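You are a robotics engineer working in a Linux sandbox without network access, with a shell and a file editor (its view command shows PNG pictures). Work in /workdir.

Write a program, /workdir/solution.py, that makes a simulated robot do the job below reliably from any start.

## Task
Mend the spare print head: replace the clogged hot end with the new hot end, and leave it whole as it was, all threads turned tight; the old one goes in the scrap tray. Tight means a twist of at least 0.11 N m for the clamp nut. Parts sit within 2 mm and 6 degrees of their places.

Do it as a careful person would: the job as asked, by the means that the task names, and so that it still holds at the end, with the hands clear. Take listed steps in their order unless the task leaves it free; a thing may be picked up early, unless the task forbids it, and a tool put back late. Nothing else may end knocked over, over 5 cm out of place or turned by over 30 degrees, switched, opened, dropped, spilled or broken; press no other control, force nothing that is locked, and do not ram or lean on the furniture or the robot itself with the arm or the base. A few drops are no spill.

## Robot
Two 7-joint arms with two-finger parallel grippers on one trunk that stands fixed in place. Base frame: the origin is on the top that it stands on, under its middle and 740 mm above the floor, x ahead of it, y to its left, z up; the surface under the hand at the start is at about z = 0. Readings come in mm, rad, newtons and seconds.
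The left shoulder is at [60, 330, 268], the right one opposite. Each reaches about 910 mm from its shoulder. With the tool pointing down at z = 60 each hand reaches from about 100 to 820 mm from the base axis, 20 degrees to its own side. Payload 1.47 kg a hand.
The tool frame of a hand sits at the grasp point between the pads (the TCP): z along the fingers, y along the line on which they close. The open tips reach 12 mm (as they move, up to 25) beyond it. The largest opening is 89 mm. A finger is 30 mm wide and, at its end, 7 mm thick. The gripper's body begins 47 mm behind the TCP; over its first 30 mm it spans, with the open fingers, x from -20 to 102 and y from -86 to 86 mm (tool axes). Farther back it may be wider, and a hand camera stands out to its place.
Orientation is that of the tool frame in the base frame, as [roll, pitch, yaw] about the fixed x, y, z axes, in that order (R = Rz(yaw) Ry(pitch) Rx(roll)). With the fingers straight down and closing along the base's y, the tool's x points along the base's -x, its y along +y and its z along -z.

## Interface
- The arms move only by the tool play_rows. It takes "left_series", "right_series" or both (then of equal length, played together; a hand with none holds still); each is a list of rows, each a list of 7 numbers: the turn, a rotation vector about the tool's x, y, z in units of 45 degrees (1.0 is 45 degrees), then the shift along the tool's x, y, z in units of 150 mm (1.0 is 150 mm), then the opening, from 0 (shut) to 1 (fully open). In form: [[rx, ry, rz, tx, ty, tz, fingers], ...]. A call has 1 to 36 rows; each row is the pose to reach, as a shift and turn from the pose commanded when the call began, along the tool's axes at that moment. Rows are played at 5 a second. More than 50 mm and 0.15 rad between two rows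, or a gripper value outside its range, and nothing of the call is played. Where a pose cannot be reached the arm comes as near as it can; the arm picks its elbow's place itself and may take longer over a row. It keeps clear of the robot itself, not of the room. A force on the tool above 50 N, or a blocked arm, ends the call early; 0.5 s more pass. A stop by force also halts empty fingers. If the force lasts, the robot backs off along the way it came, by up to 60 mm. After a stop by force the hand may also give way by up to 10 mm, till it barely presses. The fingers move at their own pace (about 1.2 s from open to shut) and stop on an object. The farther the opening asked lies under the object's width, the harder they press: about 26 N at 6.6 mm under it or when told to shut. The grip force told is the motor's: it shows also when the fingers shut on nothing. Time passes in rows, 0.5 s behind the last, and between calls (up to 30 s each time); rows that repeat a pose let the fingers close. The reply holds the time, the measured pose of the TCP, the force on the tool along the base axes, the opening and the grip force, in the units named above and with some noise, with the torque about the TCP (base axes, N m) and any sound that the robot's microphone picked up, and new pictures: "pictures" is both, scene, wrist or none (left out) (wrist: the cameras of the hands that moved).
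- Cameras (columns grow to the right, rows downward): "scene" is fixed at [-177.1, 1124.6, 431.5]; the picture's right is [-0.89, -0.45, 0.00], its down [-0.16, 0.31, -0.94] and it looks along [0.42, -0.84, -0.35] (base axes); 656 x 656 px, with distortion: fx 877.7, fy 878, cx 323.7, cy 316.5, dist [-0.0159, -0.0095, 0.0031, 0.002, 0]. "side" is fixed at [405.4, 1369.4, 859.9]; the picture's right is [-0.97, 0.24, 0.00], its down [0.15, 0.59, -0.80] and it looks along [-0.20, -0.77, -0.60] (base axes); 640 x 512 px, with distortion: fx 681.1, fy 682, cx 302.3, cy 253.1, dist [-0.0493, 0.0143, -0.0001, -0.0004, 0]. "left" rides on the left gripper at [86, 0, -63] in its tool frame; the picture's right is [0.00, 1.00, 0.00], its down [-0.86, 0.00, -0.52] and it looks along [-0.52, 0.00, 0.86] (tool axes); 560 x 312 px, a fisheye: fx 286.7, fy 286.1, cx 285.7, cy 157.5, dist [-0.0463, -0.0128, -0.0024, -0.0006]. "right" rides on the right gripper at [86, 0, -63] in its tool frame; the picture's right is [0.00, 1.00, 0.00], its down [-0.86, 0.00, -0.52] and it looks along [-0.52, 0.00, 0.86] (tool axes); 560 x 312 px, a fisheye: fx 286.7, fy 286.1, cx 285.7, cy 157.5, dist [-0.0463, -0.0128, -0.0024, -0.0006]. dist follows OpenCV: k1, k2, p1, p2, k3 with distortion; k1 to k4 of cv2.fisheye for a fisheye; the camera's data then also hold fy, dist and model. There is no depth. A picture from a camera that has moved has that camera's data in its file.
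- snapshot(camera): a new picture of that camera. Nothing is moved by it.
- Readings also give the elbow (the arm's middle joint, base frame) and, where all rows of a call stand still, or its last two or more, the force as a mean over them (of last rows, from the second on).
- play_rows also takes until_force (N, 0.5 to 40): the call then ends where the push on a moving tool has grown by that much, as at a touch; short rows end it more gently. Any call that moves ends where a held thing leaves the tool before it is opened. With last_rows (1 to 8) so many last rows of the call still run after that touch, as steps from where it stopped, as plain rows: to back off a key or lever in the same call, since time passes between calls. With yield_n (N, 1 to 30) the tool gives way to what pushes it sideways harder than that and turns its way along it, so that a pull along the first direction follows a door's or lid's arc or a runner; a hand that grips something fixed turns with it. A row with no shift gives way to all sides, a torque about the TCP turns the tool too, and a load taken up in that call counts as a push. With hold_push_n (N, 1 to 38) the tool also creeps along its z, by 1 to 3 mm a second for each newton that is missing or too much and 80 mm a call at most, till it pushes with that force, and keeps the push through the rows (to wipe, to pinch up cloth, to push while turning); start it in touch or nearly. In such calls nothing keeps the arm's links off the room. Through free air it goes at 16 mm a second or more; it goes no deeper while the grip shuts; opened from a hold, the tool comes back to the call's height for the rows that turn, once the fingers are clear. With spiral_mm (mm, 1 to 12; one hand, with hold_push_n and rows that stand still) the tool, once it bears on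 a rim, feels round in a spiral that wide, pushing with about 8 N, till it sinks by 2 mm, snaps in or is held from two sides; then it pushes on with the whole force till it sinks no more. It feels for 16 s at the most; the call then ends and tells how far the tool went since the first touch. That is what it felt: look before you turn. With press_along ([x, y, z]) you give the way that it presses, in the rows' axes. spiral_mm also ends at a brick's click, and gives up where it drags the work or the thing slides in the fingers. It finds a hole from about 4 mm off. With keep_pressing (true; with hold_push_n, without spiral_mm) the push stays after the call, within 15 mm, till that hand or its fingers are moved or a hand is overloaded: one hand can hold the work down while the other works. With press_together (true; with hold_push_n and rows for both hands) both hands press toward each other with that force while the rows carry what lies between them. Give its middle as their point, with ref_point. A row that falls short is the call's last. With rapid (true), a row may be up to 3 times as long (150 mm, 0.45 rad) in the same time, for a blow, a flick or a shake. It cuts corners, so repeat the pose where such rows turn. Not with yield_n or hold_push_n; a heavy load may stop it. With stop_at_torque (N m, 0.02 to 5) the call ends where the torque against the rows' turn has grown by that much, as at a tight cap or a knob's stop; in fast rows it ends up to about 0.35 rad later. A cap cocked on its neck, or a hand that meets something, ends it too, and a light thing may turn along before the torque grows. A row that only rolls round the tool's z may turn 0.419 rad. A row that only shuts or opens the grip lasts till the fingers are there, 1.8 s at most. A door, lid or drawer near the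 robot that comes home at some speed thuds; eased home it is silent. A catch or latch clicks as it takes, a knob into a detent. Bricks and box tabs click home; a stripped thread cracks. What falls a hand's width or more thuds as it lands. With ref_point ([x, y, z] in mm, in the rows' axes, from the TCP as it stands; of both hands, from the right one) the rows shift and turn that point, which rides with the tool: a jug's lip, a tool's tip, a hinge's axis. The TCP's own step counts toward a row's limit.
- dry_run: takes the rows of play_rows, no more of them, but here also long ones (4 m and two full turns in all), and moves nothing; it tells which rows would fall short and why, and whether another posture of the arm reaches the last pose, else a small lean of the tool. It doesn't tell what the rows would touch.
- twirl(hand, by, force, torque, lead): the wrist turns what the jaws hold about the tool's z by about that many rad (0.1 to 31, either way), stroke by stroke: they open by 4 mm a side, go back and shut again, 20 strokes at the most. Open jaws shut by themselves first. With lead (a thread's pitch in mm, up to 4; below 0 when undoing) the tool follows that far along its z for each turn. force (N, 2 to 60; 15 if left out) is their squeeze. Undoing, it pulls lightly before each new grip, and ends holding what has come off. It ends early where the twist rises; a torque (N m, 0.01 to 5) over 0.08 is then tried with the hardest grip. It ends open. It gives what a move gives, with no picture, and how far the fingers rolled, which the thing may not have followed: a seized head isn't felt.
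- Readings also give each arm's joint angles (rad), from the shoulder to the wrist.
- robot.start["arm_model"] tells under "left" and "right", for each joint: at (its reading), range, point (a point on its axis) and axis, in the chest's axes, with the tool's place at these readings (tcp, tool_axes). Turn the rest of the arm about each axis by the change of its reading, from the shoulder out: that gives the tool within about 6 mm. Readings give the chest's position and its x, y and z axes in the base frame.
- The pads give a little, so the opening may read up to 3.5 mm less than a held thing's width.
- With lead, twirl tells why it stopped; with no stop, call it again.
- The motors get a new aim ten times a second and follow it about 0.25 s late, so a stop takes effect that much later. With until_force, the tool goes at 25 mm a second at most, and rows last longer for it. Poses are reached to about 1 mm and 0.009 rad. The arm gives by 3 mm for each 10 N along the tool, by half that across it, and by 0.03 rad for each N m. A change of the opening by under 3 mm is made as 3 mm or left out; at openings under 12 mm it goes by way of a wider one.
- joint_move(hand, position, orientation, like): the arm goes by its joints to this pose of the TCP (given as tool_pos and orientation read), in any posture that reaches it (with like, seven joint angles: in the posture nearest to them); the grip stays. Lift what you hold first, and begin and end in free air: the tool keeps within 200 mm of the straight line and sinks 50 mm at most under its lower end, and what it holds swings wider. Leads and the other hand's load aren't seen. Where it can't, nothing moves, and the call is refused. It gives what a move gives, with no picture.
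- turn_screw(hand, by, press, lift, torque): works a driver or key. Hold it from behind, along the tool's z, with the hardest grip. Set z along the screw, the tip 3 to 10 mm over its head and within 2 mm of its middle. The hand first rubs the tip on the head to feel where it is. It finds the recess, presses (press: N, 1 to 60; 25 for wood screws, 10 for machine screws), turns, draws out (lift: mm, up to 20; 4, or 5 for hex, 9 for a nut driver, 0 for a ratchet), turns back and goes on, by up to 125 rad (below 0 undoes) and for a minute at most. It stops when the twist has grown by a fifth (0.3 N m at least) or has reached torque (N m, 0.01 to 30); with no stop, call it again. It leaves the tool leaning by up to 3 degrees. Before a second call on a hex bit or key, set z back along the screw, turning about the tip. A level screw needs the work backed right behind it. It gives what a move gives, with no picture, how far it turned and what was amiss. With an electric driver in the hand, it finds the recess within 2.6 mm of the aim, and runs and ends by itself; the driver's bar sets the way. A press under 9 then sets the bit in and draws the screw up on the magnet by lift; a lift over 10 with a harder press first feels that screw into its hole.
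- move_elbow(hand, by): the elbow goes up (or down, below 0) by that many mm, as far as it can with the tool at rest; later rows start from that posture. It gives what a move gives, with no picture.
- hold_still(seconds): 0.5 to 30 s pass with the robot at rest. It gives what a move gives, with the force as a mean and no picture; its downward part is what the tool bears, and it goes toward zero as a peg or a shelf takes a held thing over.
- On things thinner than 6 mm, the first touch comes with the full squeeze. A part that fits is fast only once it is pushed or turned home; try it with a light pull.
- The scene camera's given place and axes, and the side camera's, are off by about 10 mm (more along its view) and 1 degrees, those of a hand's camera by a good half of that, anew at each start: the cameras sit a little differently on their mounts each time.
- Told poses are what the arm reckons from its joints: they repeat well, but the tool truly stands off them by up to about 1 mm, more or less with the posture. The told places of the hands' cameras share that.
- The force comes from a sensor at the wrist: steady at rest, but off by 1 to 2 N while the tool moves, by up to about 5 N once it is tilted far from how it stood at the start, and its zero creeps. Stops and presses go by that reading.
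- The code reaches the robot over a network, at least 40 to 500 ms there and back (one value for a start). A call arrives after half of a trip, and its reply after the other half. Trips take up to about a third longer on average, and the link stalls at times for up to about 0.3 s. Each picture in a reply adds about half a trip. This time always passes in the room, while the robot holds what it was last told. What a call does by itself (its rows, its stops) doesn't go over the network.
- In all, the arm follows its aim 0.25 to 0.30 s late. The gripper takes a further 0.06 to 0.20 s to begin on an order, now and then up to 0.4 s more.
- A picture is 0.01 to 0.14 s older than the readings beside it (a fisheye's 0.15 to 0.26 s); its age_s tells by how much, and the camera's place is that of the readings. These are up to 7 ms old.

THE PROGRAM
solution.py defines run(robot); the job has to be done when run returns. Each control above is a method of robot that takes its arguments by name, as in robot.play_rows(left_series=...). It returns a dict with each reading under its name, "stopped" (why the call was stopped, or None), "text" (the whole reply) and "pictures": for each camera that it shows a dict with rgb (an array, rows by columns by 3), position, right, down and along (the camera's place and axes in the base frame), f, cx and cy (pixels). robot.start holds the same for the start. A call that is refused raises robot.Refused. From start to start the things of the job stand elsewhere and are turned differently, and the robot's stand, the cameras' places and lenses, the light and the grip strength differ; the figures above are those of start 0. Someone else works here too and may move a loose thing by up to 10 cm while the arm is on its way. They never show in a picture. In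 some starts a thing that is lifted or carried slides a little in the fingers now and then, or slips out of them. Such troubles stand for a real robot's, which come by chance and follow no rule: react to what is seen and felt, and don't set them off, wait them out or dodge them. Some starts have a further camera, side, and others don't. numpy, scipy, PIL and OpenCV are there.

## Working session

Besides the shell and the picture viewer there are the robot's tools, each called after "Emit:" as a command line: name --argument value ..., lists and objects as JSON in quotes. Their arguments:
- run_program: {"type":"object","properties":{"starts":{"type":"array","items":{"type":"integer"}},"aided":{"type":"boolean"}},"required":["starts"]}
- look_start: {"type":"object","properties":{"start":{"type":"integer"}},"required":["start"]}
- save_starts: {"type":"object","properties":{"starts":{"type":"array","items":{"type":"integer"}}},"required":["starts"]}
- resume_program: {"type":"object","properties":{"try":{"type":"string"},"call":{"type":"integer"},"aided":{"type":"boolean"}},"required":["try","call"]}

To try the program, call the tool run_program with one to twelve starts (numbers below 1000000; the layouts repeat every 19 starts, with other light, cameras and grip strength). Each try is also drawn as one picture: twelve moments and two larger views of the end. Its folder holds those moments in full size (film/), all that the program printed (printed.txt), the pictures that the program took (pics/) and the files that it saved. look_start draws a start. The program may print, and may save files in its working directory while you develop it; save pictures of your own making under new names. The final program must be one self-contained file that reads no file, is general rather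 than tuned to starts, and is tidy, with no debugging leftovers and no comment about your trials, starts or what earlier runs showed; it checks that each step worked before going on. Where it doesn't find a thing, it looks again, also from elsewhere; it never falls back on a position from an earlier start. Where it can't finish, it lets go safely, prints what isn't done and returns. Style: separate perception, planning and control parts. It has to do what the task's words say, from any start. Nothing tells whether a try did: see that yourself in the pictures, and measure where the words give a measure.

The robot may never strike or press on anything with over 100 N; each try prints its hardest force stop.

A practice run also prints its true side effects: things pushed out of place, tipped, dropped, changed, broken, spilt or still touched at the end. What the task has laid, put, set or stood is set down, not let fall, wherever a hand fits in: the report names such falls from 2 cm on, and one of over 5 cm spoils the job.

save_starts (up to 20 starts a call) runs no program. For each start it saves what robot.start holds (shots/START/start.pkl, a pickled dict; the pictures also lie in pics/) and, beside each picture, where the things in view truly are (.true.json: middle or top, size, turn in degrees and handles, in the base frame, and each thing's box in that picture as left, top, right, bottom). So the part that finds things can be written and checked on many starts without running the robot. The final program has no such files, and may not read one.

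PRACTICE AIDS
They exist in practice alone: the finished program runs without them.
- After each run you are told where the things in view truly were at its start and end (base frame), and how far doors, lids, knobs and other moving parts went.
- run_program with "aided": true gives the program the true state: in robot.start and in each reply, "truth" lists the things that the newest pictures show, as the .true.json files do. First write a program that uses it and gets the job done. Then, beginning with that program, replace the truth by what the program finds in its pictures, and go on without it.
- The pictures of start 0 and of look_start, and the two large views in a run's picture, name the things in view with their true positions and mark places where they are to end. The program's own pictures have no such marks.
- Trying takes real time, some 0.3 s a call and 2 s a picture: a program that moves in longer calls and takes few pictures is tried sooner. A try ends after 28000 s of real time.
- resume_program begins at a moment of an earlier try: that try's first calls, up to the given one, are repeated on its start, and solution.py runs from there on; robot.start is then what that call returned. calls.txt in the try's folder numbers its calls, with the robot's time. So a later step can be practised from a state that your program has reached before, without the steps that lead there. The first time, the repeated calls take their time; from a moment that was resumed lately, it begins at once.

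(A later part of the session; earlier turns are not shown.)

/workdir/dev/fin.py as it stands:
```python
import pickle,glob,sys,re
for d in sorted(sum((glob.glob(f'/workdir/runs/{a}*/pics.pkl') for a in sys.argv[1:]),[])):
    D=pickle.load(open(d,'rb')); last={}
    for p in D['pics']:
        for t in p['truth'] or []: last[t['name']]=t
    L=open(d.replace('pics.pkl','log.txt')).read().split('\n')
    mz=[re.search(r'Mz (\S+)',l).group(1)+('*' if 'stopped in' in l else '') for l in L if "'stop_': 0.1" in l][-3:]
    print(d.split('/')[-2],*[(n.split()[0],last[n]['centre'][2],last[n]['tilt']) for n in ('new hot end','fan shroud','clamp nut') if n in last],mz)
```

Emit:
run_program --starts '[209,210,211,212,213,214,215,216,217,218,219,220]' --aided true

```text
start 209: the program ran to its end; ended at 948 s after 478 calls; force stops 0; side effects: none; picture: runs/030_start209/film.png
truly, at the start (base frame, mm): new hot end middle [319.0, 323.0, 11.0], turned 154.0 degrees; fan shroud middle [228.0, 370.0, 50.0], turned -90.0 degrees; clamp nut middle [253.0, 356.0, 70.0], turned -90.0 degrees; clogged hot end middle [209.0, 370.0, 44.0], turned -90.0 degrees; scrap top [230.0, 570.0, 4.0], turned -87.0 degrees; ball bearing middle [290.0, -14.0, 16.0], turned -90.0 degrees; ball bearing middle [289.0, -48.0, 15.0], turned 0.0 degrees; scrap tray middle [230.0, 570.0, 13.0], turned -87.0 degrees; ball bearing middle [289.0, -88.0, 15.0], turned 0.0 degrees; leaflet middle [497.0, 333.0, 133.0], turned -93.0 degrees; ball bearing middle [289.0, -128.0, 15.0], turned 0.0 degrees; axle pin middle [141.0, -30.0, 7.0], turned -170.0 degrees
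truly, at the end (base frame, mm): new hot end middle [209.0, 370.0, 44.0], turned 90.0 degrees; fan shroud middle [228.0, 370.0, 50.0], turned -90.0 degrees; clamp nut middle [253.0, 356.0, 70.0], turned 95.0 degrees; clogged hot end middle [229.0, 570.0, 15.0], turned 3.0 degrees; scrap top [230.0, 570.0, 4.0], turned -87.0 degrees; scrap tray middle [230.0, 570.0, 13.0], turned -87.0 degrees; leaflet middle [497.0, 333.0, 133.0], turned -93.0 degrees; platter middle [260.0, -480.0, 11.0], turned -90.0 degrees; leaflet middle [479.0, -280.0, 133.0], turned -90.0 degrees
calls 478 pics 58 real 918 cpu 84 MB 351

start 210: the program ran to its end; ended at 833 s after 383 calls; force stops 0; side effects: none; picture: runs/030_start210/film.png
truly, at the start (base frame, mm): new hot end middle [196.0, 146.0, 11.0], turned 154.0 degrees; fan shroud middle [228.0, 370.0, 50.0], turned -90.0 degrees; clamp nut middle [253.0, 356.0, 70.0], turned -90.0 degrees; clogged hot end middle [209.0, 370.0, 44.0], turned -90.0 degrees; scrap top [230.0, 570.0, 4.0], turned -87.0 degrees; ball bearing middle [290.0, -14.0, 16.0], turned -90.0 degrees; ball bearing middle [289.0, -48.0, 15.0], turned 0.0 degrees; ball bearing middle [289.0, -88.0, 15.0], turned 0.0 degrees; ball bearing middle [289.0, -128.0, 15.0], turned 0.0 degrees; scrap tray middle [230.0, 570.0, 13.0], turned -87.0 degrees; leaflet middle [479.0, -280.0, 133.0], turned -90.0 degrees; axle pin middle [141.0, -30.0, 7.0], turned -170.0 degrees; axle pin middle [141.0, -90.0, 7.0], turned -175.0 degrees; axle pin middle [142.0, -150.0, 7.0], turned -180.0 degrees
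truly, at the end (base frame, mm): new hot end middle [210.0, 370.0, 44.0], turned -90.0 degrees; fan shroud middle [228.0, 370.0, 50.0], turned -90.0 degrees; clamp nut middle [253.0, 356.0, 70.0], turned -3.0 degrees; clogged hot end middle [231.0, 570.0, 15.0], turned 3.0 degrees; scrap top [230.0, 570.0, 4.0], turned -87.0 degrees; leaflet middle [448.0, 431.0, 133.0], turned -101.0 degrees; scrap tray middle [230.0, 570.0, 13.0], turned -87.0 degrees; platter middle [260.0, -480.0, 11.0], turned -90.0 degrees; leaflet middle [479.0, -280.0, 133.0], turned -90.0 degrees; ball bearing middle [290.0, -14.0, 16.0], turned -90.0 degrees
calls 383 pics 43 real 810 cpu 63 MB 359

start 211: the program ran to its end; ended at 879 s after 422 calls; force stops 0; side effects: none; picture: runs/030_start211/film.png
truly, at the start (base frame, mm): new hot end middle [362.0, -245.0, 11.0], turned 88.0 degrees; fan shroud middle [112.0, -143.0, 50.0], turned -45.0 degrees; clamp nut middle [139.0, -135.0, 70.0], turned -45.0 degrees; clogged hot end middle [99.0, -156.0, 44.0], turned -45.0 degrees; scrap top [2.0, -187.0, 4.0], turned -92.0 degrees; leaflet middle [353.0, -9.0, 133.0], turned -46.0 degrees; axle pin middle [376.0, -529.0, 7.0], turned -130.0 degrees; axle pin middle [418.0, -572.0, 7.0], turned -135.0 degrees; axle pin middle [333.0, -487.0, 7.0], turned -125.0 degrees; ball bearing middle [479.0, -423.0, 15.0], turned 45.0 degrees; ball bearing middle [507.0, -452.0, 15.0], turned 45.0 degrees; ball bearing middle [451.0, -395.0, 15.0], turned 45.0 degrees; ball bearing middle [427.0, -371.0, 16.0], turned -45.0 degrees; turntable base middle [559.0, -615.0, 30.0], turned -45.0 degrees
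truly, at the end (base frame, mm): new hot end middle [99.0, -156.0, 44.0], turned -45.0 degrees; fan shroud middle [112.0, -143.0, 50.0], turned -45.0 degrees; clamp nut middle [139.0, -135.0, 70.0], turned 175.0 degrees; clogged hot end middle [4.0, -188.0, 15.0], turned 148.0 degrees; scrap top [2.0, -187.0, 4.0], turned -92.0 degrees; scrap tray middle [2.0, -187.0, 13.0], turned -92.0 degrees; leaflet middle [353.0, -9.0, 133.0], turned -46.0 degrees
calls 422 pics 44 real 856 cpu 72 MB 352

start 212: the program ran to its end; ended at 899 s after 394 calls; force stops 0; side effects: none; picture: runs/030_start212/film.png
truly, at the start (base frame, mm): new hot end middle [305.0, 193.0, 11.0], turned -97.0 degrees; fan shroud middle [228.0, 370.0, 50.0], turned -90.0 degrees; clamp nut middle [253.0, 356.0, 70.0], turned -90.0 degrees; clogged hot end middle [209.0, 370.0, 44.0], turned -90.0 degrees; scrap top [230.0, 570.0, 4.0], turned -87.0 degrees; ball bearing middle [290.0, -14.0, 16.0], turned -90.0 degrees; ball bearing middle [289.0, -48.0, 15.0], turned 0.0 degrees; ball bearing middle [289.0, -88.0, 15.0], turned 0.0 degrees; ball bearing middle [289.0, -128.0, 15.0], turned 0.0 degrees; leaflet middle [479.0, -280.0, 133.0], turned -90.0 degrees; scrap tray middle [230.0, 570.0, 13.0], turned -87.0 degrees; axle pin middle [141.0, -30.0, 7.0], turned -170.0 degrees
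truly, at the end (base frame, mm): new hot end middle [210.0, 370.0, 44.0], turned -90.0 degrees; fan shroud middle [228.0, 370.0, 50.0], turned -90.0 degrees; clamp nut middle [253.0, 356.0, 70.0], turned 87.0 degrees; clogged hot end middle [232.0, 570.0, 15.0], turned 3.0 degrees; scrap top [230.0, 570.0, 4.0], turned -87.0 degrees; scrap tray middle [230.0, 570.0, 13.0], turned -87.0 degrees; leaflet middle [491.0, 418.0, 133.0], turned -92.0 degrees; leaflet middle [479.0, -280.0, 133.0], turned -90.0 degrees; platter middle [260.0, -480.0, 11.0], turned -90.0 degrees
calls 394 pics 43 real 843 cpu 64 MB 354

start 213: the program ran to its end; ended at 908 s after 432 calls; force stops 0; side effects: none; picture: runs/030_start213/film.png
truly, at the start (base frame, mm): new hot end middle [235.0, 264.0, 11.0], turned 48.0 degrees; fan shroud middle [228.0, 370.0, 50.0], turned -90.0 degrees; clamp nut middle [253.0, 356.0, 70.0], turned -90.0 degrees; clogged hot end middle [209.0, 370.0, 44.0], turned -90.0 degrees; scrap top [230.0, 570.0, 4.0], turned -87.0 degrees; ball bearing middle [290.0, -14.0, 16.0], turned -90.0 degrees; ball bearing middle [289.0, -48.0, 15.0], turned 0.0 degrees; ball bearing middle [289.0, -88.0, 15.0], turned 0.0 degrees; ball bearing middle [289.0, -128.0, 15.0], turned 0.0 degrees; leaflet middle [479.0, -280.0, 133.0], turned -90.0 degrees; scrap tray middle [230.0, 570.0, 13.0], turned -87.0 degrees; axle pin middle [141.0, -30.0, 7.0], turned -170.0 degrees
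truly, at the end (base frame, mm): new hot end middle [210.0, 370.0, 44.0], turned -90.0 degrees; fan shroud middle [228.0, 370.0, 50.0], turned -90.0 degrees; clamp nut middle [253.0, 356.0, 70.0], turned -1.0 degrees; clogged hot end middle [231.0, 570.0, 15.0], turned 3.0 degrees; scrap top [230.0, 570.0, 4.0], turned -87.0 degrees; leaflet middle [413.0, 430.0, 133.0], turned -85.0 degrees; scrap tray middle [230.0, 570.0, 13.0], turned -87.0 degrees; platter middle [260.0, -480.0, 11.0], turned -90.0 degrees; leaflet middle [479.0, -280.0, 133.0], turned -90.0 degrees; ball bearing middle [290.0, -14.0, 16.0], turned -90.0 degrees
calls 432 pics 43 real 907 cpu 67 MB 364

start 214: the program ran to its end; ended at 853 s after 372 calls; force stops 0; side effects: none; picture: runs/030_start214/film.png
truly, at the start (base frame, mm): new hot end middle [133.0, 208.0, 11.0], turned -176.0 degrees; fan shroud middle [228.0, 270.0, 50.0], turned -90.0 degrees; clamp nut middle [253.0, 256.0, 70.0], turned -90.0 degrees; clogged hot end middle [209.0, 270.0, 44.0], turned -90.0 degrees; scrap top [230.0, 470.0, 4.0], turned -87.0 degrees; leaflet middle [494.0, 332.0, 133.0], turned -94.0 degrees; ball bearing middle [290.0, -114.0, 16.0], turned -90.0 degrees; scrap tray middle [230.0, 470.0, 13.0], turned -87.0 degrees; ball bearing middle [289.0, -148.0, 15.0], turned 0.0 degrees; ball bearing middle [289.0, -188.0, 15.0], turned 0.0 degrees; ball bearing middle [289.0, -228.0, 15.0], turned 0.0 degrees
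truly, at the end (base frame, mm): new hot end middle [210.0, 270.0, 44.0], turned -90.0 degrees; fan shroud middle [228.0, 270.0, 50.0], turned -90.0 degrees; clamp nut middle [253.0, 256.0, 70.0], turned 90.0 degrees; clogged hot end middle [229.0, 470.0, 15.0], turned 3.0 degrees; scrap top [230.0, 470.0, 4.0], turned -87.0 degrees; scrap tray middle [230.0, 470.0, 13.0], turned -87.0 degrees; leaflet middle [494.0, 332.0, 133.0], turned -94.0 degrees; platter middle [260.0, -580.0, 11.0], turned -90.0 degrees
calls 372 pics 43 real 835 cpu 65 MB 351

start 215: the program ran to its end; ended at 991 s after 451 calls; force stops 0; side effects: none; picture: runs/030_start215/film.png
truly, at the start (base frame, mm): new hot end middle [307.0, -278.0, 11.0], turned 18.0 degrees; fan shroud middle [112.0, -72.0, 50.0], turned -45.0 degrees; clamp nut middle [139.0, -64.0, 70.0], turned -45.0 degrees; clogged hot end middle [99.0, -85.0, 44.0], turned -45.0 degrees; scrap top [35.0, -155.0, 4.0], turned 53.0 degrees; leaflet middle [340.0, 17.0, 133.0], turned -49.0 degrees; axle pin middle [376.0, -459.0, 7.0], turned -130.0 degrees; axle pin middle [418.0, -501.0, 7.0], turned -135.0 degrees; axle pin middle [333.0, -416.0, 7.0], turned -125.0 degrees; ball bearing middle [479.0, -353.0, 15.0], turned 45.0 degrees; ball bearing middle [507.0, -381.0, 15.0], turned 45.0 degrees; ball bearing middle [451.0, -324.0, 15.0], turned 45.0 degrees; ball bearing middle [427.0, -300.0, 16.0], turned -45.0 degrees; turntable base middle [558.0, -545.0, 30.0], turned -45.0 degrees
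truly, at the end (base frame, mm): new hot end middle [99.0, -85.0, 44.0], turned -45.0 degrees; fan shroud middle [111.0, -72.0, 50.0], turned -45.0 degrees; clamp nut middle [139.0, -64.0, 70.0], turned 122.0 degrees; clogged hot end middle [47.0, -145.0, 15.0], turned -37.0 degrees; scrap top [35.0, -155.0, 4.0], turned 53.0 degrees; scrap tray middle [35.0, -155.0, 13.0], turned 53.0 degrees; leaflet middle [340.0, 17.0, 133.0], turned -49.0 degrees
calls 451 pics 45 real 930 cpu 61 MB 358

start 216: the program ran to its end; ended at 765 s after 420 calls; force stops 0; side effects: none; picture: runs/030_start216/film.png
truly, at the start (base frame, mm): new hot end middle [40.0, 95.0, 11.0], turned 95.0 degrees; fan shroud middle [122.0, 80.0, 50.0], turned 90.0 degrees; clamp nut middle [97.0, 94.0, 70.0], turned 90.0 degrees; clogged hot end middle [141.0, 80.0, 44.0], turned 90.0 degrees; scrap top [120.0, -120.0, 4.0], turned 93.0 degrees; axle pin middle [209.0, 480.0, 7.0], turned 10.0 degrees; axle pin middle [209.0, 540.0, 7.0], turned 5.0 degrees; axle pin middle [209.0, 600.0, 7.0], turned 0.0 degrees
truly, at the end (base frame, mm): new hot end middle [140.0, 80.0, 44.0], turned 90.0 degrees; fan shroud middle [122.0, 80.0, 50.0], turned 90.0 degrees; clamp nut middle [97.0, 94.0, 70.0], turned 172.0 degrees; clogged hot end middle [124.0, -120.0, 15.0], turned -177.0 degrees; scrap top [120.0, -120.0, 4.0], turned 93.0 degrees; leaflet middle [-159.0, 147.0, 133.0], turned 91.0 degrees; scrap tray middle [120.0, -120.0, 13.0], turned 93.0 degrees; ball bearing middle [60.0, 464.0, 16.0], turned 90.0 degrees; ball bearing middle [61.0, 498.0, 15.0], turned 180.0 degrees
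calls 420 pics 48 real 766 cpu 61 MB 299

start 217: the program ran to its end; ended at 809 s after 427 calls; force stops 0; side effects: none; picture: runs/030_start217/film.png
truly, at the start (base frame, mm): new hot end middle [332.0, 197.0, 11.0], turned -133.0 degrees; fan shroud middle [228.0, 270.0, 50.0], turned -90.0 degrees; clamp nut middle [253.0, 256.0, 70.0], turned -90.0 degrees; clogged hot end middle [209.0, 270.0, 44.0], turned -90.0 degrees; scrap top [230.0, 470.0, 4.0], turned -87.0 degrees; leaflet middle [507.0, 354.0, 133.0], turned -88.0 degrees; ball bearing middle [290.0, -114.0, 16.0], turned -90.0 degrees; ball bearing middle [289.0, -148.0, 15.0], turned 0.0 degrees; scrap tray middle [230.0, 470.0, 13.0], turned -87.0 degrees; ball bearing middle [289.0, -188.0, 15.0], turned 0.0 degrees; ball bearing middle [289.0, -228.0, 15.0], turned 0.0 degrees; axle pin middle [141.0, -130.0, 7.0], turned -170.0 degrees
truly, at the end (base frame, mm): new hot end middle [210.0, 270.0, 44.0], turned -90.0 degrees; fan shroud middle [228.0, 270.0, 50.0], turned -90.0 degrees; clamp nut middle [253.0, 256.0, 70.0], turned 28.0 degrees; clogged hot end middle [234.0, 470.0, 15.0], turned 3.0 degrees; scrap top [230.0, 470.0, 4.0], turned -87.0 degrees; scrap tray middle [230.0, 470.0, 13.0], turned -87.0 degrees; leaflet middle [507.0, 354.0, 133.0], turned -88.0 degrees; platter middle [260.0, -580.0, 11.0], turned -90.0 degrees
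calls 427 pics 52 real 829 cpu 76 MB 349

start 218: the program ran to its end; ended at 767 s after 401 calls; force stops 0; side effects: none; picture: runs/030_start218/film.png
truly, at the start (base frame, mm): new hot end middle [117.0, 197.0, 11.0], turned 85.0 degrees; fan shroud middle [228.0, 170.0, 50.0], turned -90.0 degrees; clamp nut middle [253.0, 156.0, 70.0], turned -90.0 degrees; clogged hot end middle [209.0, 170.0, 44.0], turned -90.0 degrees; scrap top [230.0, 370.0, 4.0], turned -87.0 degrees; leaflet middle [453.0, 274.0, 133.0], turned -75.0 degrees; scrap tray middle [230.0, 370.0, 13.0], turned -87.0 degrees; ball bearing middle [290.0, -214.0, 16.0], turned -90.0 degrees; ball bearing middle [289.0, -248.0, 15.0], turned 0.0 degrees; ball bearing middle [289.0, -288.0, 15.0], turned 0.0 degrees
truly, at the end (base frame, mm): new hot end middle [210.0, 170.0, 44.0], turned -90.0 degrees; fan shroud middle [228.0, 170.0, 50.0], turned -90.0 degrees; clamp nut middle [253.0, 156.0, 70.0], turned 20.0 degrees; clogged hot end middle [231.0, 370.0, 15.0], turned -177.0 degrees; scrap top [230.0, 370.0, 4.0], turned -87.0 degrees; leaflet middle [453.0, 274.0, 133.0], turned -75.0 degrees; scrap tray middle [230.0, 370.0, 13.0], turned -87.0 degrees; ball bearing middle [290.0, -214.0, 16.0], turned -90.0 degrees; ball bearing middle [289.0, -248.0, 15.0], turned 0.0 degrees; axle pin middle [141.0, -230.0, 7.0], turned -170.0 degrees; platter middle [260.0, -680.0, 11.0], turned -90.0 degrees; ball bearing middle [289.0, -288.0, 15.0], turned 0.0 degrees; leaflet middle [479.0, -480.0, 133.0], turned -90.0 degrees
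calls 401 pics 46 real 769 cpu 70 MB 359

start 219: the program ran to its end; ended at 703 s after 360 calls; force stops 0; side effects: none; picture: runs/030_start219/film.png
truly, at the start (base frame, mm): new hot end middle [338.0, 214.0, 11.0], turned 96.0 degrees; fan shroud middle [228.0, 270.0, 50.0], turned -90.0 degrees; clamp nut middle [253.0, 256.0, 70.0], turned -90.0 degrees; clogged hot end middle [209.0, 270.0, 44.0], turned -90.0 degrees; scrap top [133.0, 184.0, 4.0], turned -102.0 degrees; leaflet middle [505.0, 291.0, 133.0], turned -89.0 degrees; ball bearing middle [290.0, -114.0, 16.0], turned -90.0 degrees; ball bearing middle [289.0, -148.0, 15.0], turned 0.0 degrees; ball bearing middle [289.0, -188.0, 15.0], turned 0.0 degrees; scrap tray middle [133.0, 184.0, 13.0], turned -102.0 degrees; ball bearing middle [289.0, -228.0, 15.0], turned 0.0 degrees
truly, at the end (base frame, mm): new hot end middle [210.0, 270.0, 44.0], turned -90.0 degrees; fan shroud middle [228.0, 270.0, 50.0], turned -90.0 degrees; clamp nut middle [253.0, 256.0, 70.0], turned 67.0 degrees; clogged hot end middle [136.0, 185.0, 15.0], turned -162.0 degrees; scrap top [133.0, 184.0, 4.0], turned -102.0 degrees; leaflet middle [505.0, 291.0, 133.0], turned -89.0 degrees; scrap tray middle [133.0, 184.0, 13.0], turned -102.0 degrees; platter middle [260.0, -580.0, 11.0], turned -90.0 degrees
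calls 360 pics 43 real 747 cpu 59 MB 343

start 220: the program ran to its end; ended at 745 s after 403 calls; force stops 0; side effects: none; picture: runs/030_start220/film.png
truly, at the start (base frame, mm): new hot end middle [238.0, 272.0, 11.0], turned -47.0 degrees; fan shroud middle [228.0, 370.0, 50.0], turned -90.0 degrees; clamp nut middle [253.0, 356.0, 70.0], turned -90.0 degrees; clogged hot end middle [209.0, 370.0, 44.0], turned -90.0 degrees; scrap top [230.0, 570.0, 4.0], turned -87.0 degrees; ball bearing middle [290.0, -14.0, 16.0], turned -90.0 degrees; ball bearing middle [289.0, -48.0, 15.0], turned 0.0 degrees; ball bearing middle [289.0, -88.0, 15.0], turned 0.0 degrees; ball bearing middle [289.0, -128.0, 15.0], turned 0.0 degrees; leaflet middle [479.0, -280.0, 133.0], turned -90.0 degrees; scrap tray middle [230.0, 570.0, 13.0], turned -87.0 degrees; axle pin middle [141.0, -30.0, 7.0], turned -170.0 degrees; axle pin middle [141.0, -90.0, 7.0], turned -175.0 degrees; axle pin middle [142.0, -150.0, 7.0], turned -180.0 degrees
truly, at the end (base frame, mm): new hot end middle [210.0, 370.0, 44.0], turned -90.0 degrees; fan shroud middle [228.0, 370.0, 50.0], turned -90.0 degrees; clamp nut middle [253.0, 356.0, 70.0], turned 79.0 degrees; clogged hot end middle [230.0, 569.0, 15.0], turned 3.0 degrees; scrap top [230.0, 570.0, 4.0], turned -87.0 degrees; leaflet middle [403.0, 442.0, 133.0], turned -90.0 degrees; scrap tray middle [230.0, 570.0, 13.0], turned -87.0 degrees; platter middle [260.0, -480.0, 11.0], turned -90.0 degrees; leaflet middle [479.0, -280.0, 133.0], turned -90.0 degrees
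calls 403 pics 46 real 774 cpu 66 MB 369
```

```bash
cd /workdir; python3 dev/sum.py 030 | cut -c1-420; python3 dev/fin.py 030; grep -hi "crack\|thud\|sound\|click" runs/030*/log.txt | cut -c1-200 | head; grep -h "'stop_': 0.1" runs/030*/log.txt | sed 's/ q \[[^]]*\]//' | cut -c1-150 | head -24
```

```text
209 low7 u7.51 uinf 14:change_hands  208:pick!Slipped('the new hot end slipped out of the  223:search new_end 257:search new_end 296:slide i[[0.05,0.09,0.3,0.0,-0.32,-0.06],pic44] i[[0.02,0.04,0.29,-0.0,-0.04,0.02],pic47] i[[0.35,-0.09,0.26,-0.56,-0.43,0.43],pic52] i[[-0.04,-0.0,0.2,-0.53,-0.05,-0.0],pic57]
210 low6 u1.39 uinf 15:change_hands  i[[-0.0,0.1,-0.71,-0.0,-1.27,0.12],pic32] i[[0.15,-0.09,0.25,-0.47,-0.02,0.15],pic37] i[[0.02,-0.03,-0.05,0.06,0.71,-0.0],pic42]
211 low6 uinf u6.01 17:change_hands  239:slide i[[0.09,-0.16,0.62,0.0,0.36,-0.23],pic31] i[[0.66,0.16,0.51,0.45,-0.27,-0.44],pic36] 286:home_in(clamp_nut)F i[[-0.01,0.02,0.05,-0.76,-0.14,-0.0],pic43]
212 low6 u1.32 uinf 15:change_hands  i[[-0.08,-0.15,-0.97,0.0,-1.23,-0.09],pic32] i[[0.76,-0.03,0.9,0.23,-0.4,-0.12],pic37] i[[-0.01,0.05,-0.14,-0.43,-0.43,-0.0],pic42]
213 low6 u6.88 uinf 14:change_hands  i[[0.08,0.0,0.53,-0.0,0.48,0.03],pic32] i[[0.36,-0.17,0.18,-0.64,-0.03,0.22],pic37] i[[0.02,-0.0,0.42,-0.29,0.72,-0.0],pic42]
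214 low6 u5.16 uinf 14:change_hands  i[[0.11,0.16,-0.03,0.0,0.38,-0.14],pic32] i[[0.92,-0.46,0.83,-0.34,-0.47,-0.19],pic37] i[[0.27,-0.03,-0.92,0.38,3.32,-0.0],pic42]
215 low6 u22.84 u11.47 19:change_hands  241:slide i[[0.08,-0.02,-0.09,-0.0,0.45,-0.21],pic31] i[[0.02,0.32,-0.59,0.0,-0.66,-0.22],pic34] i[[0.43,0.09,0.1,0.03,-0.87,-0.12],pic39] i[[0.06,-0.02,-0.07,-0.34,0.67,0.0],pic44]
216 low6 u9.31 u10.99 16:change_hands  i[[0.05,-0.14,0.31,0.0,0.17,-0.16],pic31] i[[0.01,0.04,0.36,0.0,0.33,-0.3],pic34] i[[0.08,-0.05,0.42,0.0,-0.09,-0.22],pic37] i[[0.27,-0.12,0.04,-0.12,-0.6,0.04],pic42] i[[0.02,0.07,0.42,-0.44,0.66,-0.0],pic47]
217 low6 u4.39 uinf 14:change_hands  180:pick!Slipped('the clogged hot end slipped out of  195:search clogged_end i[[0.0,-0.19,-0.17,-0.0,-0.26,0.2],pic38] i[[-0.03,0.1,-0.67,0.0,-0.96,-0.09],pic41] i[[-0.12,-0.01,-0.03,0.13,-0.03,-0.05],pic46] i[[0.04,0.0,-0.12,-0.55,0.36,0.0],pic51]
218 low6 u3.52 u21.66 14:change_hands  i[[0.0,-0.11,0.11,-0.0,0.12,-0.19],pic32] i[[-0.01,0.08,0.36,0.0,0.5,0.33],pic35] i[[-0.15,0.06,0.02,0.05,0.05,-0.25],pic40] i[[0.06,0.02,-0.15,-0.1,0.46,0.0],pic45]
219 low6 u4.27 uinf 15:change_hands  i[[0.05,-0.02,0.37,0.0,0.4,-0.11],pic32] i[[0.66,0.3,0.42,0.39,-0.53,-0.0],pic37] i[[0.03,0.03,0.16,-0.68,0.42,-0.0],pic42]
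220 low6 u6.35 uinf 15:change_hands  i[[0.01,0.04,-0.82,0.0,-1.08,-0.24],pic32] i[[0.01,-0.02,-0.15,-0.0,-0.38,0.08],pic35] i[[0.69,-0.32,0.7,-0.26,-0.14,0.22],pic40] i[[-0.06,0.01,-0.06,-0.6,-0.44,-0.0],pic45]
030_start209 ('new', 44.0, 177) ('fan', 50.0, 0) ('clamp', 70.0, 0) ['0.01', '0.05*', '-0.17*']
030_start210 ('new', 44.0, 0) ('fan', 50.0, 0) ('clamp', 70.0, 0) ['-0.02', '-0.04*', '-0.21*']
030_start211 ('new', 44.0, 0) ('fan', 50.0, 0) ('clamp', 70.0, 0) ['0.02', '-0.10*', '-0.13*']
030_start212 ('new', 44.0, 1) ('fan', 50.0, 0) ('clamp', 70.0, 0) ['-0.02', '-0.12*', '-0.15*']
030_start213 ('new', 44.0, 2) ('fan', 50.0, 0) ('clamp', 70.0, 0) ['0.00', '0.05', '-0.08*']
030_start214 ('new', 44.0, 2) ('fan', 50.0, 0) ('clamp', 70.0, 0) ['0.01', '-0.06*', '-0.08*']
030_start215 ('new', 44.0, 0) ('fan', 50.0, 0) ('clamp', 70.0, 0) ['0.02', '-0.08*', '-0.10*']
030_start216 ('new', 44.0, 1) ('fan', 50.0, 0) ('clamp', 70.0, 0) ['0.01', '-0.08*', '-0.14*']
030_start217 ('new', 44.0, 3) ('fan', 50.0, 0) ('clamp', 70.0, 0) ['0.03', '0.10', '0.00*']
030_start218 ('new', 44.0, 1) ('fan', 50.0, 0) ('clamp', 70.0, 0) ['0.03', '-0.02*', '-0.03*']
030_start219 ('new', 44.0, 1) ('fan', 50.0, 0) ('clamp', 70.0, 0) ['-0.05', '-0.15*', '-0.14*']
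030_start220 ('new', 44.0, 3) ('fan', 50.0, 0) ('clamp', 70.0, 0) ['-0.01', '-0.07*', '-0.16*']
  #407 t767 p27 {'stop_': 0.1}[252.9, 356.2, 101.8] yaw -49 w 20.7 F [0.8, -2.7, 2.6] Mz 0.01  err [0.1, -0.4, 0.7]
  #467 t932 p31 {'stop_': 0.187}[252.8, 356.0, 97.1] yaw 88 w 20.7 F [1.2, 0.4, 0.0] Mz 0.05 stopped in row 7 (left hand): the torque grew by the amou
  #471 t938 p22 {'stop_': 0.132}[252.8, 356.1, 96.8] yaw 100 w 21.1 F [0.1, -0.8, -0.3] Mz -0.17 stopped in row 2 (left hand): the torque grew by the 
  #313 t640 p27 {'stop_': 0.1}[252.8, 355.8, 102.0] yaw -129 w 21.1 F [-2.0, -5.1, 4.4] Mz -0.02  err [-0.3, -0.5, 0.6]
  #373 t818 p31 {'stop_': 0.187}[253.3, 356.1, 97.8] yaw 5 w 20.8 F [-0.6, -0.3, 0.2] Mz -0.04 stopped in row 9 (left hand): the torque grew by the am
  #377 t824 p21 {'stop_': 0.132}[253.3, 356.1, 97.8] yaw 20 w 21.1 F [-0.8, -0.7, 1.0] Mz -0.21 stopped in row 2 (left hand): the torque grew by the a
  #352 t702 p27 {'stop_': 0.1}[139.7, -135.2, 102.5] yaw -44 w 21.2 F [-2.3, -2.7, 4.6] Mz 0.02  err [0.0, -0.6, 0.7]
  #412 t864 p31 {'stop_': 0.187}[139.4, -134.7, 97.8] yaw 90 w 20.8 F [-0.6, 0.2, 0.5] Mz -0.10 stopped in row 8 (right hand): the torque grew by the 
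  #416 t870 p21 {'stop_': 0.132}[139.4, -134.6, 97.9] yaw 105 w 21.2 F [0.0, 0.0, 0.6] Mz -0.13 stopped in row 3 (right hand): the torque grew by the 
  #323 t698 p27 {'stop_': 0.1}[253.0, 356.4, 102.5] yaw -49 w 20.9 F [-1.8, 3.2, 3.2] Mz -0.02  err [-0.4, 0.3, 0.6]
  #383 t880 p31 {'stop_': 0.187}[253.0, 356.2, 97.1] yaw 76 w 20.9 F [0.4, 0.1, -0.3] Mz -0.12 stopped in row 12 (left hand): the torque grew by the a
  #387 t887 p21 {'stop_': 0.132}[253.3, 356.1, 97.1] yaw 99 w 20.9 F [0.4, 0.8, -0.4] Mz -0.15 stopped in row 3 (left hand): the torque grew by the am
  #338 t661 p27 {'stop_': 0.1}[253.1, 355.7, 102.1] yaw -129 w 20.9 F [-1.4, -0.8, 3.8] Mz 0.01  err [-0.1, -0.5, 0.6]
  #398 t828 p31 {'stop_': 0.187}[253.0, 355.8, 96.9] yaw -48 w 20.9 F [-0.2, -0.5, 1.5] Mz 0.02  err [-0.2, -0.2, -0.3]
  #402 t840 p21 {'stop_': 0.132}[253.2, 355.8, 97.3] yaw -14 w 21.2 F [-0.1, -1.2, 0.5] Mz 0.00  err [0.0, -0.2, 0.0]
  #410 t857 p31 {'stop_': 0.187}[252.6, 355.9, 97.3] yaw -13 w 21.2 F [0.6, -0.3, 0.2] Mz -0.08 stopped in row 16 (left hand): the torque grew by the 
  #414 t869 p21 {'stop_': 0.132}[253.0, 355.8, 97.4] yaw -14 w 20.9 F [0.2, -0.6, 1.5] Mz 0.00  err [-0.2, -0.2, 0.1]
  #422 t890 p31 {'stop_': 0.187}[252.6, 356.3, 97.2] yaw -48 w 21.2 F [0.4, -0.7, 0.7] Mz 0.05  err [-0.6, 0.3, -0.0]
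  #426 t899 p21 {'stop_': 0.132}[253.1, 356.1, 97.3] yaw 7 w 20.9 F [-0.2, -0.5, 0.5] Mz -0.08 stopped in row 8 (left hand): the torque grew by the am
  #301 t661 p28 {'stop_': 0.1}[254.4, 255.6, 103.4] yaw -70 w 20.7 F [5.4, 0.4, 1.6] Mz 0.01  err [2.2, -0.5, 1.1]
  #361 t835 p31 {'stop_': 0.187}[254.0, 255.7, 97.8] yaw 68 w 21.1 F [0.9, -1.2, 0.3] Mz -0.06 stopped in row 6 (left hand): the torque grew by the am
  #365 t841 p22 {'stop_': 0.132}[254.1, 255.7, 97.5] yaw 79 w 20.7 F [0.9, -0.3, 0.1] Mz -0.08 stopped in row 2 (left hand): the torque grew by the am
  #381 t798 p27 {'stop_': 0.1}[139.1, -64.2, 102.8] yaw -44 w 20.8 F [-0.2, -2.5, 1.7] Mz 0.02  err [-0.2, 0.3, 0.6]
  #441 t973 p31 {'stop_': 0.187}[139.5, -63.9, 97.5] yaw 89 w 20.8 F [-0.5, -1.8, 0.2] Mz -0.08 stopped in row 9 (right hand): the torque grew by the 
```

View /workdir/runs/030_start209/film.png

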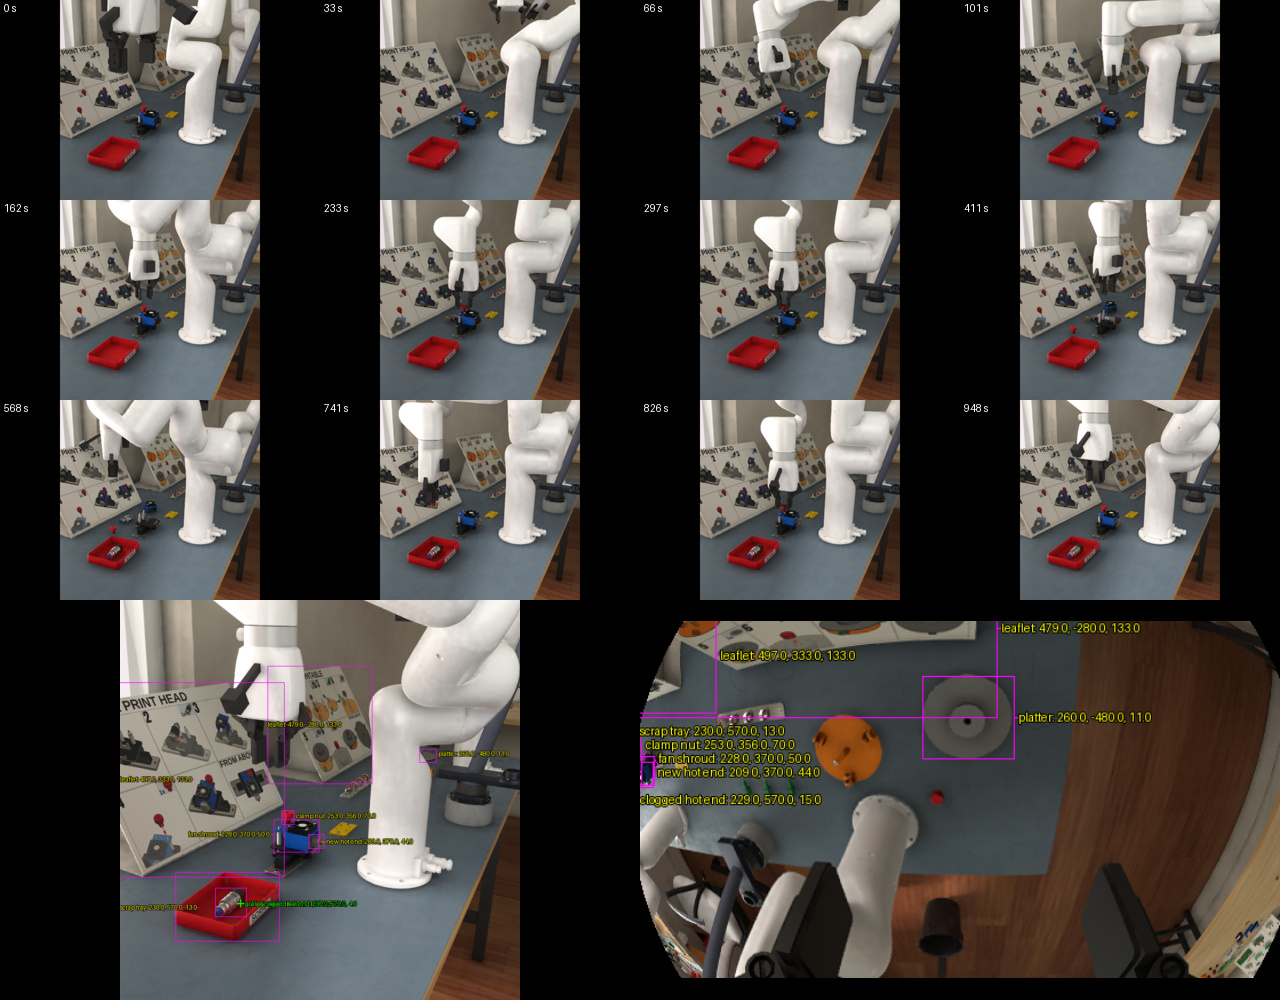

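```bash
cd /workdir; for s in 213 217 218 210; do echo == $s; sed -n '/fit_nut/,$p' runs/030_start$s/log.txt | grep "stop_" | sed 's/ q \[[^]]*\]//; s/(left hand): the torque grew by the amount asked//; s/ err.*//' | cut -c1-140 | tail -14; done
```

```text
== 213
  #374 t759 p20 {'stop_': 0.07}[253.1, 355.8, 97.9] yaw -129 w 21.2 F [-1.9, 0.2, 3.6] Mz -0.01 
  #378 t771 p20 {'stop_': 0.07}[253.2, 355.9, 97.9] yaw -129 w 20.9 F [-0.3, -1.0, 3.7] Mz -0.04 
  #382 t782 p20 {'stop_': 0.07}[252.9, 355.7, 98.0] yaw -129 w 21.2 F [-1.4, -0.2, 4.0] Mz 0.00 
  #386 t793 p20 {'stop_': 0.07}[252.9, 355.8, 97.8] yaw -129 w 21.2 F [0.1, -0.2, 0.0] Mz 0.00 
  #390 t803 p20 {'stop_': 0.07}[252.9, 355.6, 97.7] yaw -129 w 20.9 F [-0.2, 0.0, 0.2] Mz -0.03 
  #394 t812 p20 {'stop_': 0.07}[253.2, 355.8, 97.7] yaw -46 w 21.2 F [0.5, -0.3, 0.4] Mz 0.01 stopped in row 10 
  #398 t828 p31 {'stop_': 0.187}[253.0, 355.8, 96.9] yaw -48 w 20.9 F [-0.2, -0.5, 1.5] Mz 0.02 
  #402 t840 p21 {'stop_': 0.132}[253.2, 355.8, 97.3] yaw -14 w 21.2 F [-0.1, -1.2, 0.5] Mz 0.00 
  #406 t846 p20 {'stop_': 0.07}[253.6, 355.9, 97.5] yaw 18 w 20.9 F [0.3, 0.3, 0.1] Mz -0.14 stopped in row 2 
  #410 t857 p31 {'stop_': 0.187}[252.6, 355.9, 97.3] yaw -13 w 21.2 F [0.6, -0.3, 0.2] Mz -0.08 stopped in row 16 
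  #414 t869 p21 {'stop_': 0.132}[253.0, 355.8, 97.4] yaw -14 w 20.9 F [0.2, -0.6, 1.5] Mz 0.00 
  #418 t875 p20 {'stop_': 0.07}[253.0, 356.1, 97.5] yaw 10 w 20.9 F [-0.5, 0.0, 0.3] Mz -0.10 stopped in row 3 
  #422 t890 p31 {'stop_': 0.187}[252.6, 356.3, 97.2] yaw -48 w 21.2 F [0.4, -0.7, 0.7] Mz 0.05 
  #426 t899 p21 {'stop_': 0.132}[253.1, 356.1, 97.3] yaw 7 w 20.9 F [-0.2, -0.5, 0.5] Mz -0.08 stopped in row 8 
== 217
  #368 t665 p20 {'stop_': 0.07}[252.8, 256.7, 97.2] yaw -69 w 21.2 F [-2.3, 2.9, 1.2] Mz 0.02 
  #372 t676 p20 {'stop_': 0.07}[252.8, 256.5, 97.2] yaw -69 w 20.7 F [-1.2, 2.6, 0.8] Mz 0.02 
  #376 t687 p20 {'stop_': 0.07}[252.9, 256.3, 96.7] yaw -69 w 21.2 F [-0.3, -0.1, 0.2] Mz 0.01 
  #380 t697 p20 {'stop_': 0.07}[252.8, 256.5, 96.8] yaw -69 w 20.7 F [-2.3, 3.2, 1.0] Mz 0.02 
  #384 t708 p20 {'stop_': 0.07}[252.7, 256.5, 97.2] yaw -69 w 21.2 F [-2.6, 3.2, 1.0] Mz 0.02 
  #388 t718 p20 {'stop_': 0.07}[253.2, 256.1, 97.3] yaw -69 w 21.2 F [-0.6, -0.2, -0.2] Mz 0.02 
  #392 t728 p20 {'stop_': 0.07}[253.1, 256.2, 97.1] yaw -69 w 20.7 F [-0.4, 0.3, -0.2] Mz -0.01 
  #396 t738 p20 {'stop_': 0.07}[253.1, 256.4, 97.2] yaw -69 w 21.2 F [-2.3, 2.4, 0.3] Mz 0.02 
  #400 t748 p20 {'stop_': 0.07}[253.2, 256.1, 97.1] yaw -69 w 20.7 F [-0.3, 0.4, 0.4] Mz 0.00 
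  #404 t758 p20 {'stop_': 0.07}[253.1, 256.3, 97.5] yaw -69 w 20.7 F [-1.9, 3.5, 0.8] Mz 0.00 
  #408 t770 p20 {'stop_': 0.07}[253.2, 256.0, 97.6] yaw -69 w 21.2 F [-0.1, -0.2, 0.0] Mz 0.00 
  #412 t778 p20 {'stop_': 0.07}[252.7, 255.9, 97.5] yaw 15 w 20.7 F [-0.3, 0.1, 0.0] Mz -0.07 stopped in row 10 
  #416 t794 p31 {'stop_': 0.187}[253.3, 256.1, 97.5] yaw 12 w 21.2 F [0.2, -0.1, -0.1] Mz 0.10 
  #420 t799 p21 {'stop_': 0.132}[253.1, 255.7, 97.2] yaw 80 w 21.2 F [-0.3, -0.1, 0.2] Mz 0.00 stopped in row 2 
== 218
  #342 t630 p20 {'stop_': 0.07}[253.2, 156.0, 97.4] yaw -149 w 21.2 F [-0.2, -0.6, -0.1] Mz 0.01 
  #346 t640 p20 {'stop_': 0.07}[253.0, 156.4, 97.1] yaw -149 w 21.2 F [-0.3, -0.2, -0.2] Mz -0.01 
  #350 t651 p20 {'stop_': 0.07}[252.9, 156.3, 97.2] yaw -149 w 20.8 F [-0.2, 0.4, 0.2] Mz 0.01 
  #354 t660 p20 {'stop_': 0.07}[252.8, 156.2, 97.6] yaw -149 w 21.2 F [-0.8, -0.2, 0.1] Mz -0.01 
  #358 t671 p20 {'stop_': 0.07}[253.0, 156.3, 97.6] yaw -149 w 20.8 F [-0.9, 0.1, 0.4] Mz -0.01 
  #362 t681 p20 {'stop_': 0.07}[253.3, 156.3, 97.4] yaw -149 w 21.2 F [2.4, 0.2, 0.1] Mz -0.01 
  #366 t693 p20 {'stop_': 0.07}[253.3, 156.2, 97.5] yaw -149 w 21.2 F [-0.3, 0.1, 0.1] Mz -0.01 
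  #370 t704 p20 {'stop_': 0.07}[253.1, 156.1, 97.5] yaw -149 w 20.8 F [0.0, -0.7, -0.1] Mz 0.01 
  #374 t715 p20 {'stop_': 0.07}[252.9, 155.9, 97.4] yaw -149 w 21.2 F [-0.9, 1.1, 0.5] Mz 0.03 
  #378 t725 p20 {'stop_': 0.07}[253.3, 156.0, 96.9] yaw -149 w 21.2 F [2.0, 0.1, 0.1] Mz 0.00 
  #382 t736 p20 {'stop_': 0.07}[253.3, 156.3, 97.6] yaw -149 w 20.8 F [-0.6, -0.3, 0.0] Mz -0.01 
  #386 t744 p20 {'stop_': 0.07}[252.6, 156.1, 97.4] yaw -78 w 21.2 F [-0.8, -0.5, 0.3] Mz -0.07 stopped in row 11 
  #390 t752 p31 {'stop_': 0.187}[252.6, 156.0, 97.9] yaw -16 w 20.8 F [-0.4, 0.8, 0.5] Mz -0.02 stopped in row 8 
  #394 t758 p22 {'stop_': 0.132}[252.3, 155.9, 97.9] yaw -0 w 21.2 F [-0.4, 1.2, 1.1] Mz -0.03 stopped in row 2 
== 210
  #325 t676 p20 {'stop_': 0.07}[252.6, 355.5, 97.8] yaw -129 w 21.1 F [-2.0, -4.8, 1.7] Mz -0.02 
  #329 t689 p20 {'stop_': 0.07}[252.5, 355.6, 97.7] yaw -129 w 20.8 F [-1.8, -4.9, 1.5] Mz -0.02 
  #333 t702 p20 {'stop_': 0.07}[252.8, 355.7, 97.9] yaw -129 w 21.1 F [-3.4, -1.5, 1.8] Mz -0.03 
  #337 t713 p20 {'stop_': 0.07}[252.8, 355.5, 98.0] yaw -129 w 21.1 F [-1.1, -5.0, 1.2] Mz -0.02 
  #341 t724 p20 {'stop_': 0.07}[252.8, 355.5, 98.0] yaw -129 w 20.8 F [-3.2, -2.4, 2.3] Mz -0.06 
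  #345 t736 p20 {'stop_': 0.07}[252.8, 355.6, 98.1] yaw -129 w 21.1 F [-2.9, -4.2, 1.5] Mz -0.06 
  #349 t749 p20 {'stop_': 0.07}[252.3, 355.5, 97.5] yaw -129 w 20.8 F [-1.0, -4.5, 1.5] Mz -0.04 
  #353 t760 p20 {'stop_': 0.07}[252.7, 355.4, 98.1] yaw -129 w 20.8 F [-1.4, -4.8, 1.0] Mz -0.03 
  #357 t774 p20 {'stop_': 0.07}[252.8, 355.7, 98.1] yaw -129 w 21.1 F [-3.1, -3.8, 4.0] Mz -0.03 
  #361 t787 p20 {'stop_': 0.07}[252.7, 355.8, 97.8] yaw -129 w 20.8 F [-1.7, -4.3, 1.4] Mz -0.04 
  #365 t799 p20 {'stop_': 0.07}[252.8, 355.5, 98.1] yaw -129 w 21.1 F [-2.6, -4.7, 4.5] Mz -0.01 
  #369 t808 p20 {'stop_': 0.07}[253.3, 355.9, 98.2] yaw -38 w 21.1 F [-1.3, -1.7, 1.7] Mz -0.11 stopped in row 8 
  #373 t818 p31 {'stop_': 0.187}[253.3, 356.1, 97.8] yaw 5 w 20.8 F [-0.6, -0.3, 0.2] Mz -0.04 stopped in row 9 
  #377 t824 p21 {'stop_': 0.132}[253.3, 356.1, 97.8] yaw 20 w 21.1 F [-0.8, -0.7, 1.0] Mz -0.21 stopped in row 2 
```

```bash
cd /workdir; cp solution.py dev/solution_hook.py; sed -n '424,429p' runs/030_start213/calls.txt | cut -c1-200; cat > solution.py <<'E'
import numpy as np
def run(robot):
    def mv(rz, g, n=4, **k):
        return robot.play_rows(left_series=[[0,0,rz/(np.pi/4),0,0,0,g]]*n, **k)
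    def mz(r): return r['left_moment'][2]
    r=mv(0,31/88.7,2); z=[mz(robot.hold_still(seconds=2)) for _ in range(3)]; print('open',z)
    r=mv(0,0,2); print('shut',mz(robot.hold_still(seconds=2)),r['left_grip_width'],r['left_grip_force'])
    for name,step,n in (('loosen',-0.02,30),('tighten',0.02,70)):
        out=[]
        for i in range(n):
            r=mv(step,0,3); out.append('%.0f'%(100*mz(r)))
        print(name,' '.join(out),'yaw %.0f'%np.degrees(r['left_orientation'][2]))
    r=mv(0,31/88.7,2)
    for i in range(8): r=mv(-0.1,31/88.7,1)
    r=robot.twirl(hand='left',by=0.5,force=60,torque=0.2,lead=0.8)
    print(r['text'])
E
```

```text
424 893.1 s play_rows
425 894.7 s play_rows
426 898.6 s play_rows
427 900.3 s play_rows
428 902.0 s play_rows
429 903.3 s hold_still
```

Emit:
resume_program --try "030_start213" --call 426 --aided true

```text
start 213: the program ran to its end; ended at 1076 s after 116 calls; force stops 0; side effects: none; picture: runs/031_start213/film.png
truly, at the start (base frame, mm): new hot end middle [235.0, 264.0, 11.0], turned 48.0 degrees; fan shroud middle [228.0, 370.0, 50.0], turned -90.0 degrees; clamp nut middle [253.0, 356.0, 70.0], turned -90.0 degrees; clogged hot end middle [209.0, 370.0, 44.0], turned -90.0 degrees; scrap top [230.0, 570.0, 4.0], turned -87.0 degrees; ball bearing middle [290.0, -14.0, 16.0], turned -90.0 degrees; ball bearing middle [289.0, -48.0, 15.0], turned 0.0 degrees; ball bearing middle [289.0, -88.0, 15.0], turned 0.0 degrees; ball bearing middle [289.0, -128.0, 15.0], turned 0.0 degrees; leaflet middle [479.0, -280.0, 133.0], turned -90.0 degrees; scrap tray middle [230.0, 570.0, 13.0], turned -87.0 degrees; axle pin middle [141.0, -30.0, 7.0], turned -170.0 degrees
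truly, at the end (base frame, mm): new hot end middle [210.0, 370.0, 44.0], turned -90.0 degrees; fan shroud middle [228.0, 370.0, 50.0], turned -90.0 degrees; clamp nut middle [253.0, 356.0, 70.0], turned -2.0 degrees; clogged hot end middle [231.0, 570.0, 15.0], turned 3.0 degrees; scrap top [230.0, 570.0, 4.0], turned -87.0 degrees; leaflet middle [413.0, 430.0, 133.0], turned -85.0 degrees; scrap tray middle [230.0, 570.0, 13.0], turned -87.0 degrees; ball bearing middle [290.0, -14.0, 16.0], turned -90.0 degrees; axle pin middle [141.0, -30.0, 7.0], turned -170.0 degrees; ball bearing middle [289.0, -48.0, 15.0], turned 0.0 degrees; platter middle [260.0, -480.0, 11.0], turned -90.0 degrees; leaflet middle [479.0, -280.0, 133.0], turned -90.0 degrees
open [-0.02, -0.02, -0.01]
shut 0.0 20.9 19.9
loosen -6 -10 -3 -4 -16 -15 2 -19 -2 -11 -6 -6 -8 -9 -7 -3 2 -3 -2 0 -3 -8 1 4 0 -9 2 1 -4 -5 yaw 42
tighten 12 14 8 12 6 10 9 8 6 -4 12 4 8 12 4 2 -1 0 5 3 2 -4 -1 -2 3 10 5 8 3 10 11 10 3 10 1 1 8 0 -5 0 2 1 -2 11 7 14 10 10 5 7 8 6 5 4 4 5 3 4 2 2 2 0 -2 0 0 2 -1 1 3 4 yaw -38
time: 1076.1
left_tool_pos: [253.1, 355.6, 96.9]
left_orientation: [3.138, 0.0, -0.36]
left_wrist_force: [0.4, -0.7, 0.0]
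left_mean force: [0.35, -0.76, 0.01]
left_moment: [0.09, 0.07, -0.02]
left_grip_width: 32.5
left_grip_force: 0.1
left_joint angles: [1.393, 0.895, -1.988, 2.791, -2.194, -1.075, 1.4]
left_elbow: [145.0, 127.1, 467.9]
right_tool_pos: [319.9, -479.6, 419.3]
right_orientation: [-3.14, 0.004, -3.138]
right_wrist_force: [0.0, 0.1, -0.6]
right_mean force: [0.06, 0.19, -0.59]
right_moment: [-0.04, 0.0, -0.01]
right_grip_width: 88.7
right_grip_force: 0.1
right_joint angles: [-0.988, -0.581, 0.291, 1.984, 0.161, 1.714, 2.421]
right_elbow: [7.2, -223.0, 540.9]
chest position: [0.2, 0.0, 267.8]
chest axes: [[1.0, 0.0, 0.0], [0.0, 1.0, 0.0], [0.0, 0.0, 1.0]]
fingers rolled: 0.506
strokes: 2
```

```bash
cd /workdir; cat > solution.py <<'E'
import numpy as np
O=31/88.7
def run(robot):
    def rows(a,step,g):
        n=int(np.ceil(abs(a)/step)); return [[0,0,a*k/n/(np.pi/4),0,0,0,g] for k in list(range(1,n+1))+[n]]
    def mv(a,step,g,**k): return robot.play_rows(left_series=rows(a,step,g),**k)
    def grip(g): return robot.play_rows(left_series=[[0]*6+[g]]*2)
    def yaw():
        t=[t for t in robot.snapshot(camera='left')['truth'] if t['name']=='clamp nut']
        return t[0]['yaw'] if t else None
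    def mz(r): return r['left_moment'][2]
    def ty(r): return np.degrees(r['left_orientation'][2])
    def back(r,to=20):
        r=grip(O); r=mv(np.radians(((ty(r)-to+100)%360-100) if False else ty(r)-to),0.4,O); return grip(0)
    r=back(robot.start); print('start',ty(r),yaw(),robot.snapshot(camera='left')['truth'][:9])
    out=[]
    for i in range(36):
        r=mv(0.05,0.05,0); out.append('%.0f:%s/%.0f'%(ty(r),yaw(),100*mz(r)))
    print(' '.join(out))
    for step,lim in ((0.04,0.187),(0.04,0.187),(0.14,0.15),(0.14,0.2),(0.14,0.25),(0.14,0.3),(0.14,0.4),(0.4,0.25),(0.4,0.3),(0.4,0.4),(0.4,0.6),(0.4,1)):
        r=back(r); m0=mz(r); r=mv(min(2.4,33*step),step,0,stop_at_torque=lim); print(step,lim,'m0',m0,'->%.0f'%ty(r),mz(r),str(r['stopped'])[:30],'nut',yaw(),[l for l in r['text'].split('\n') if 'sound' in l or 'crack' in l])
    r=grip(O); r=grip(0); out=[]
    for i in range(14):
        r=mv(-0.05,0.05,0); out.append('%.0f:%s/%.0f'%(ty(r),yaw(),100*mz(r)))
    print(' '.join(out))
E
```

```text
(no output)
```

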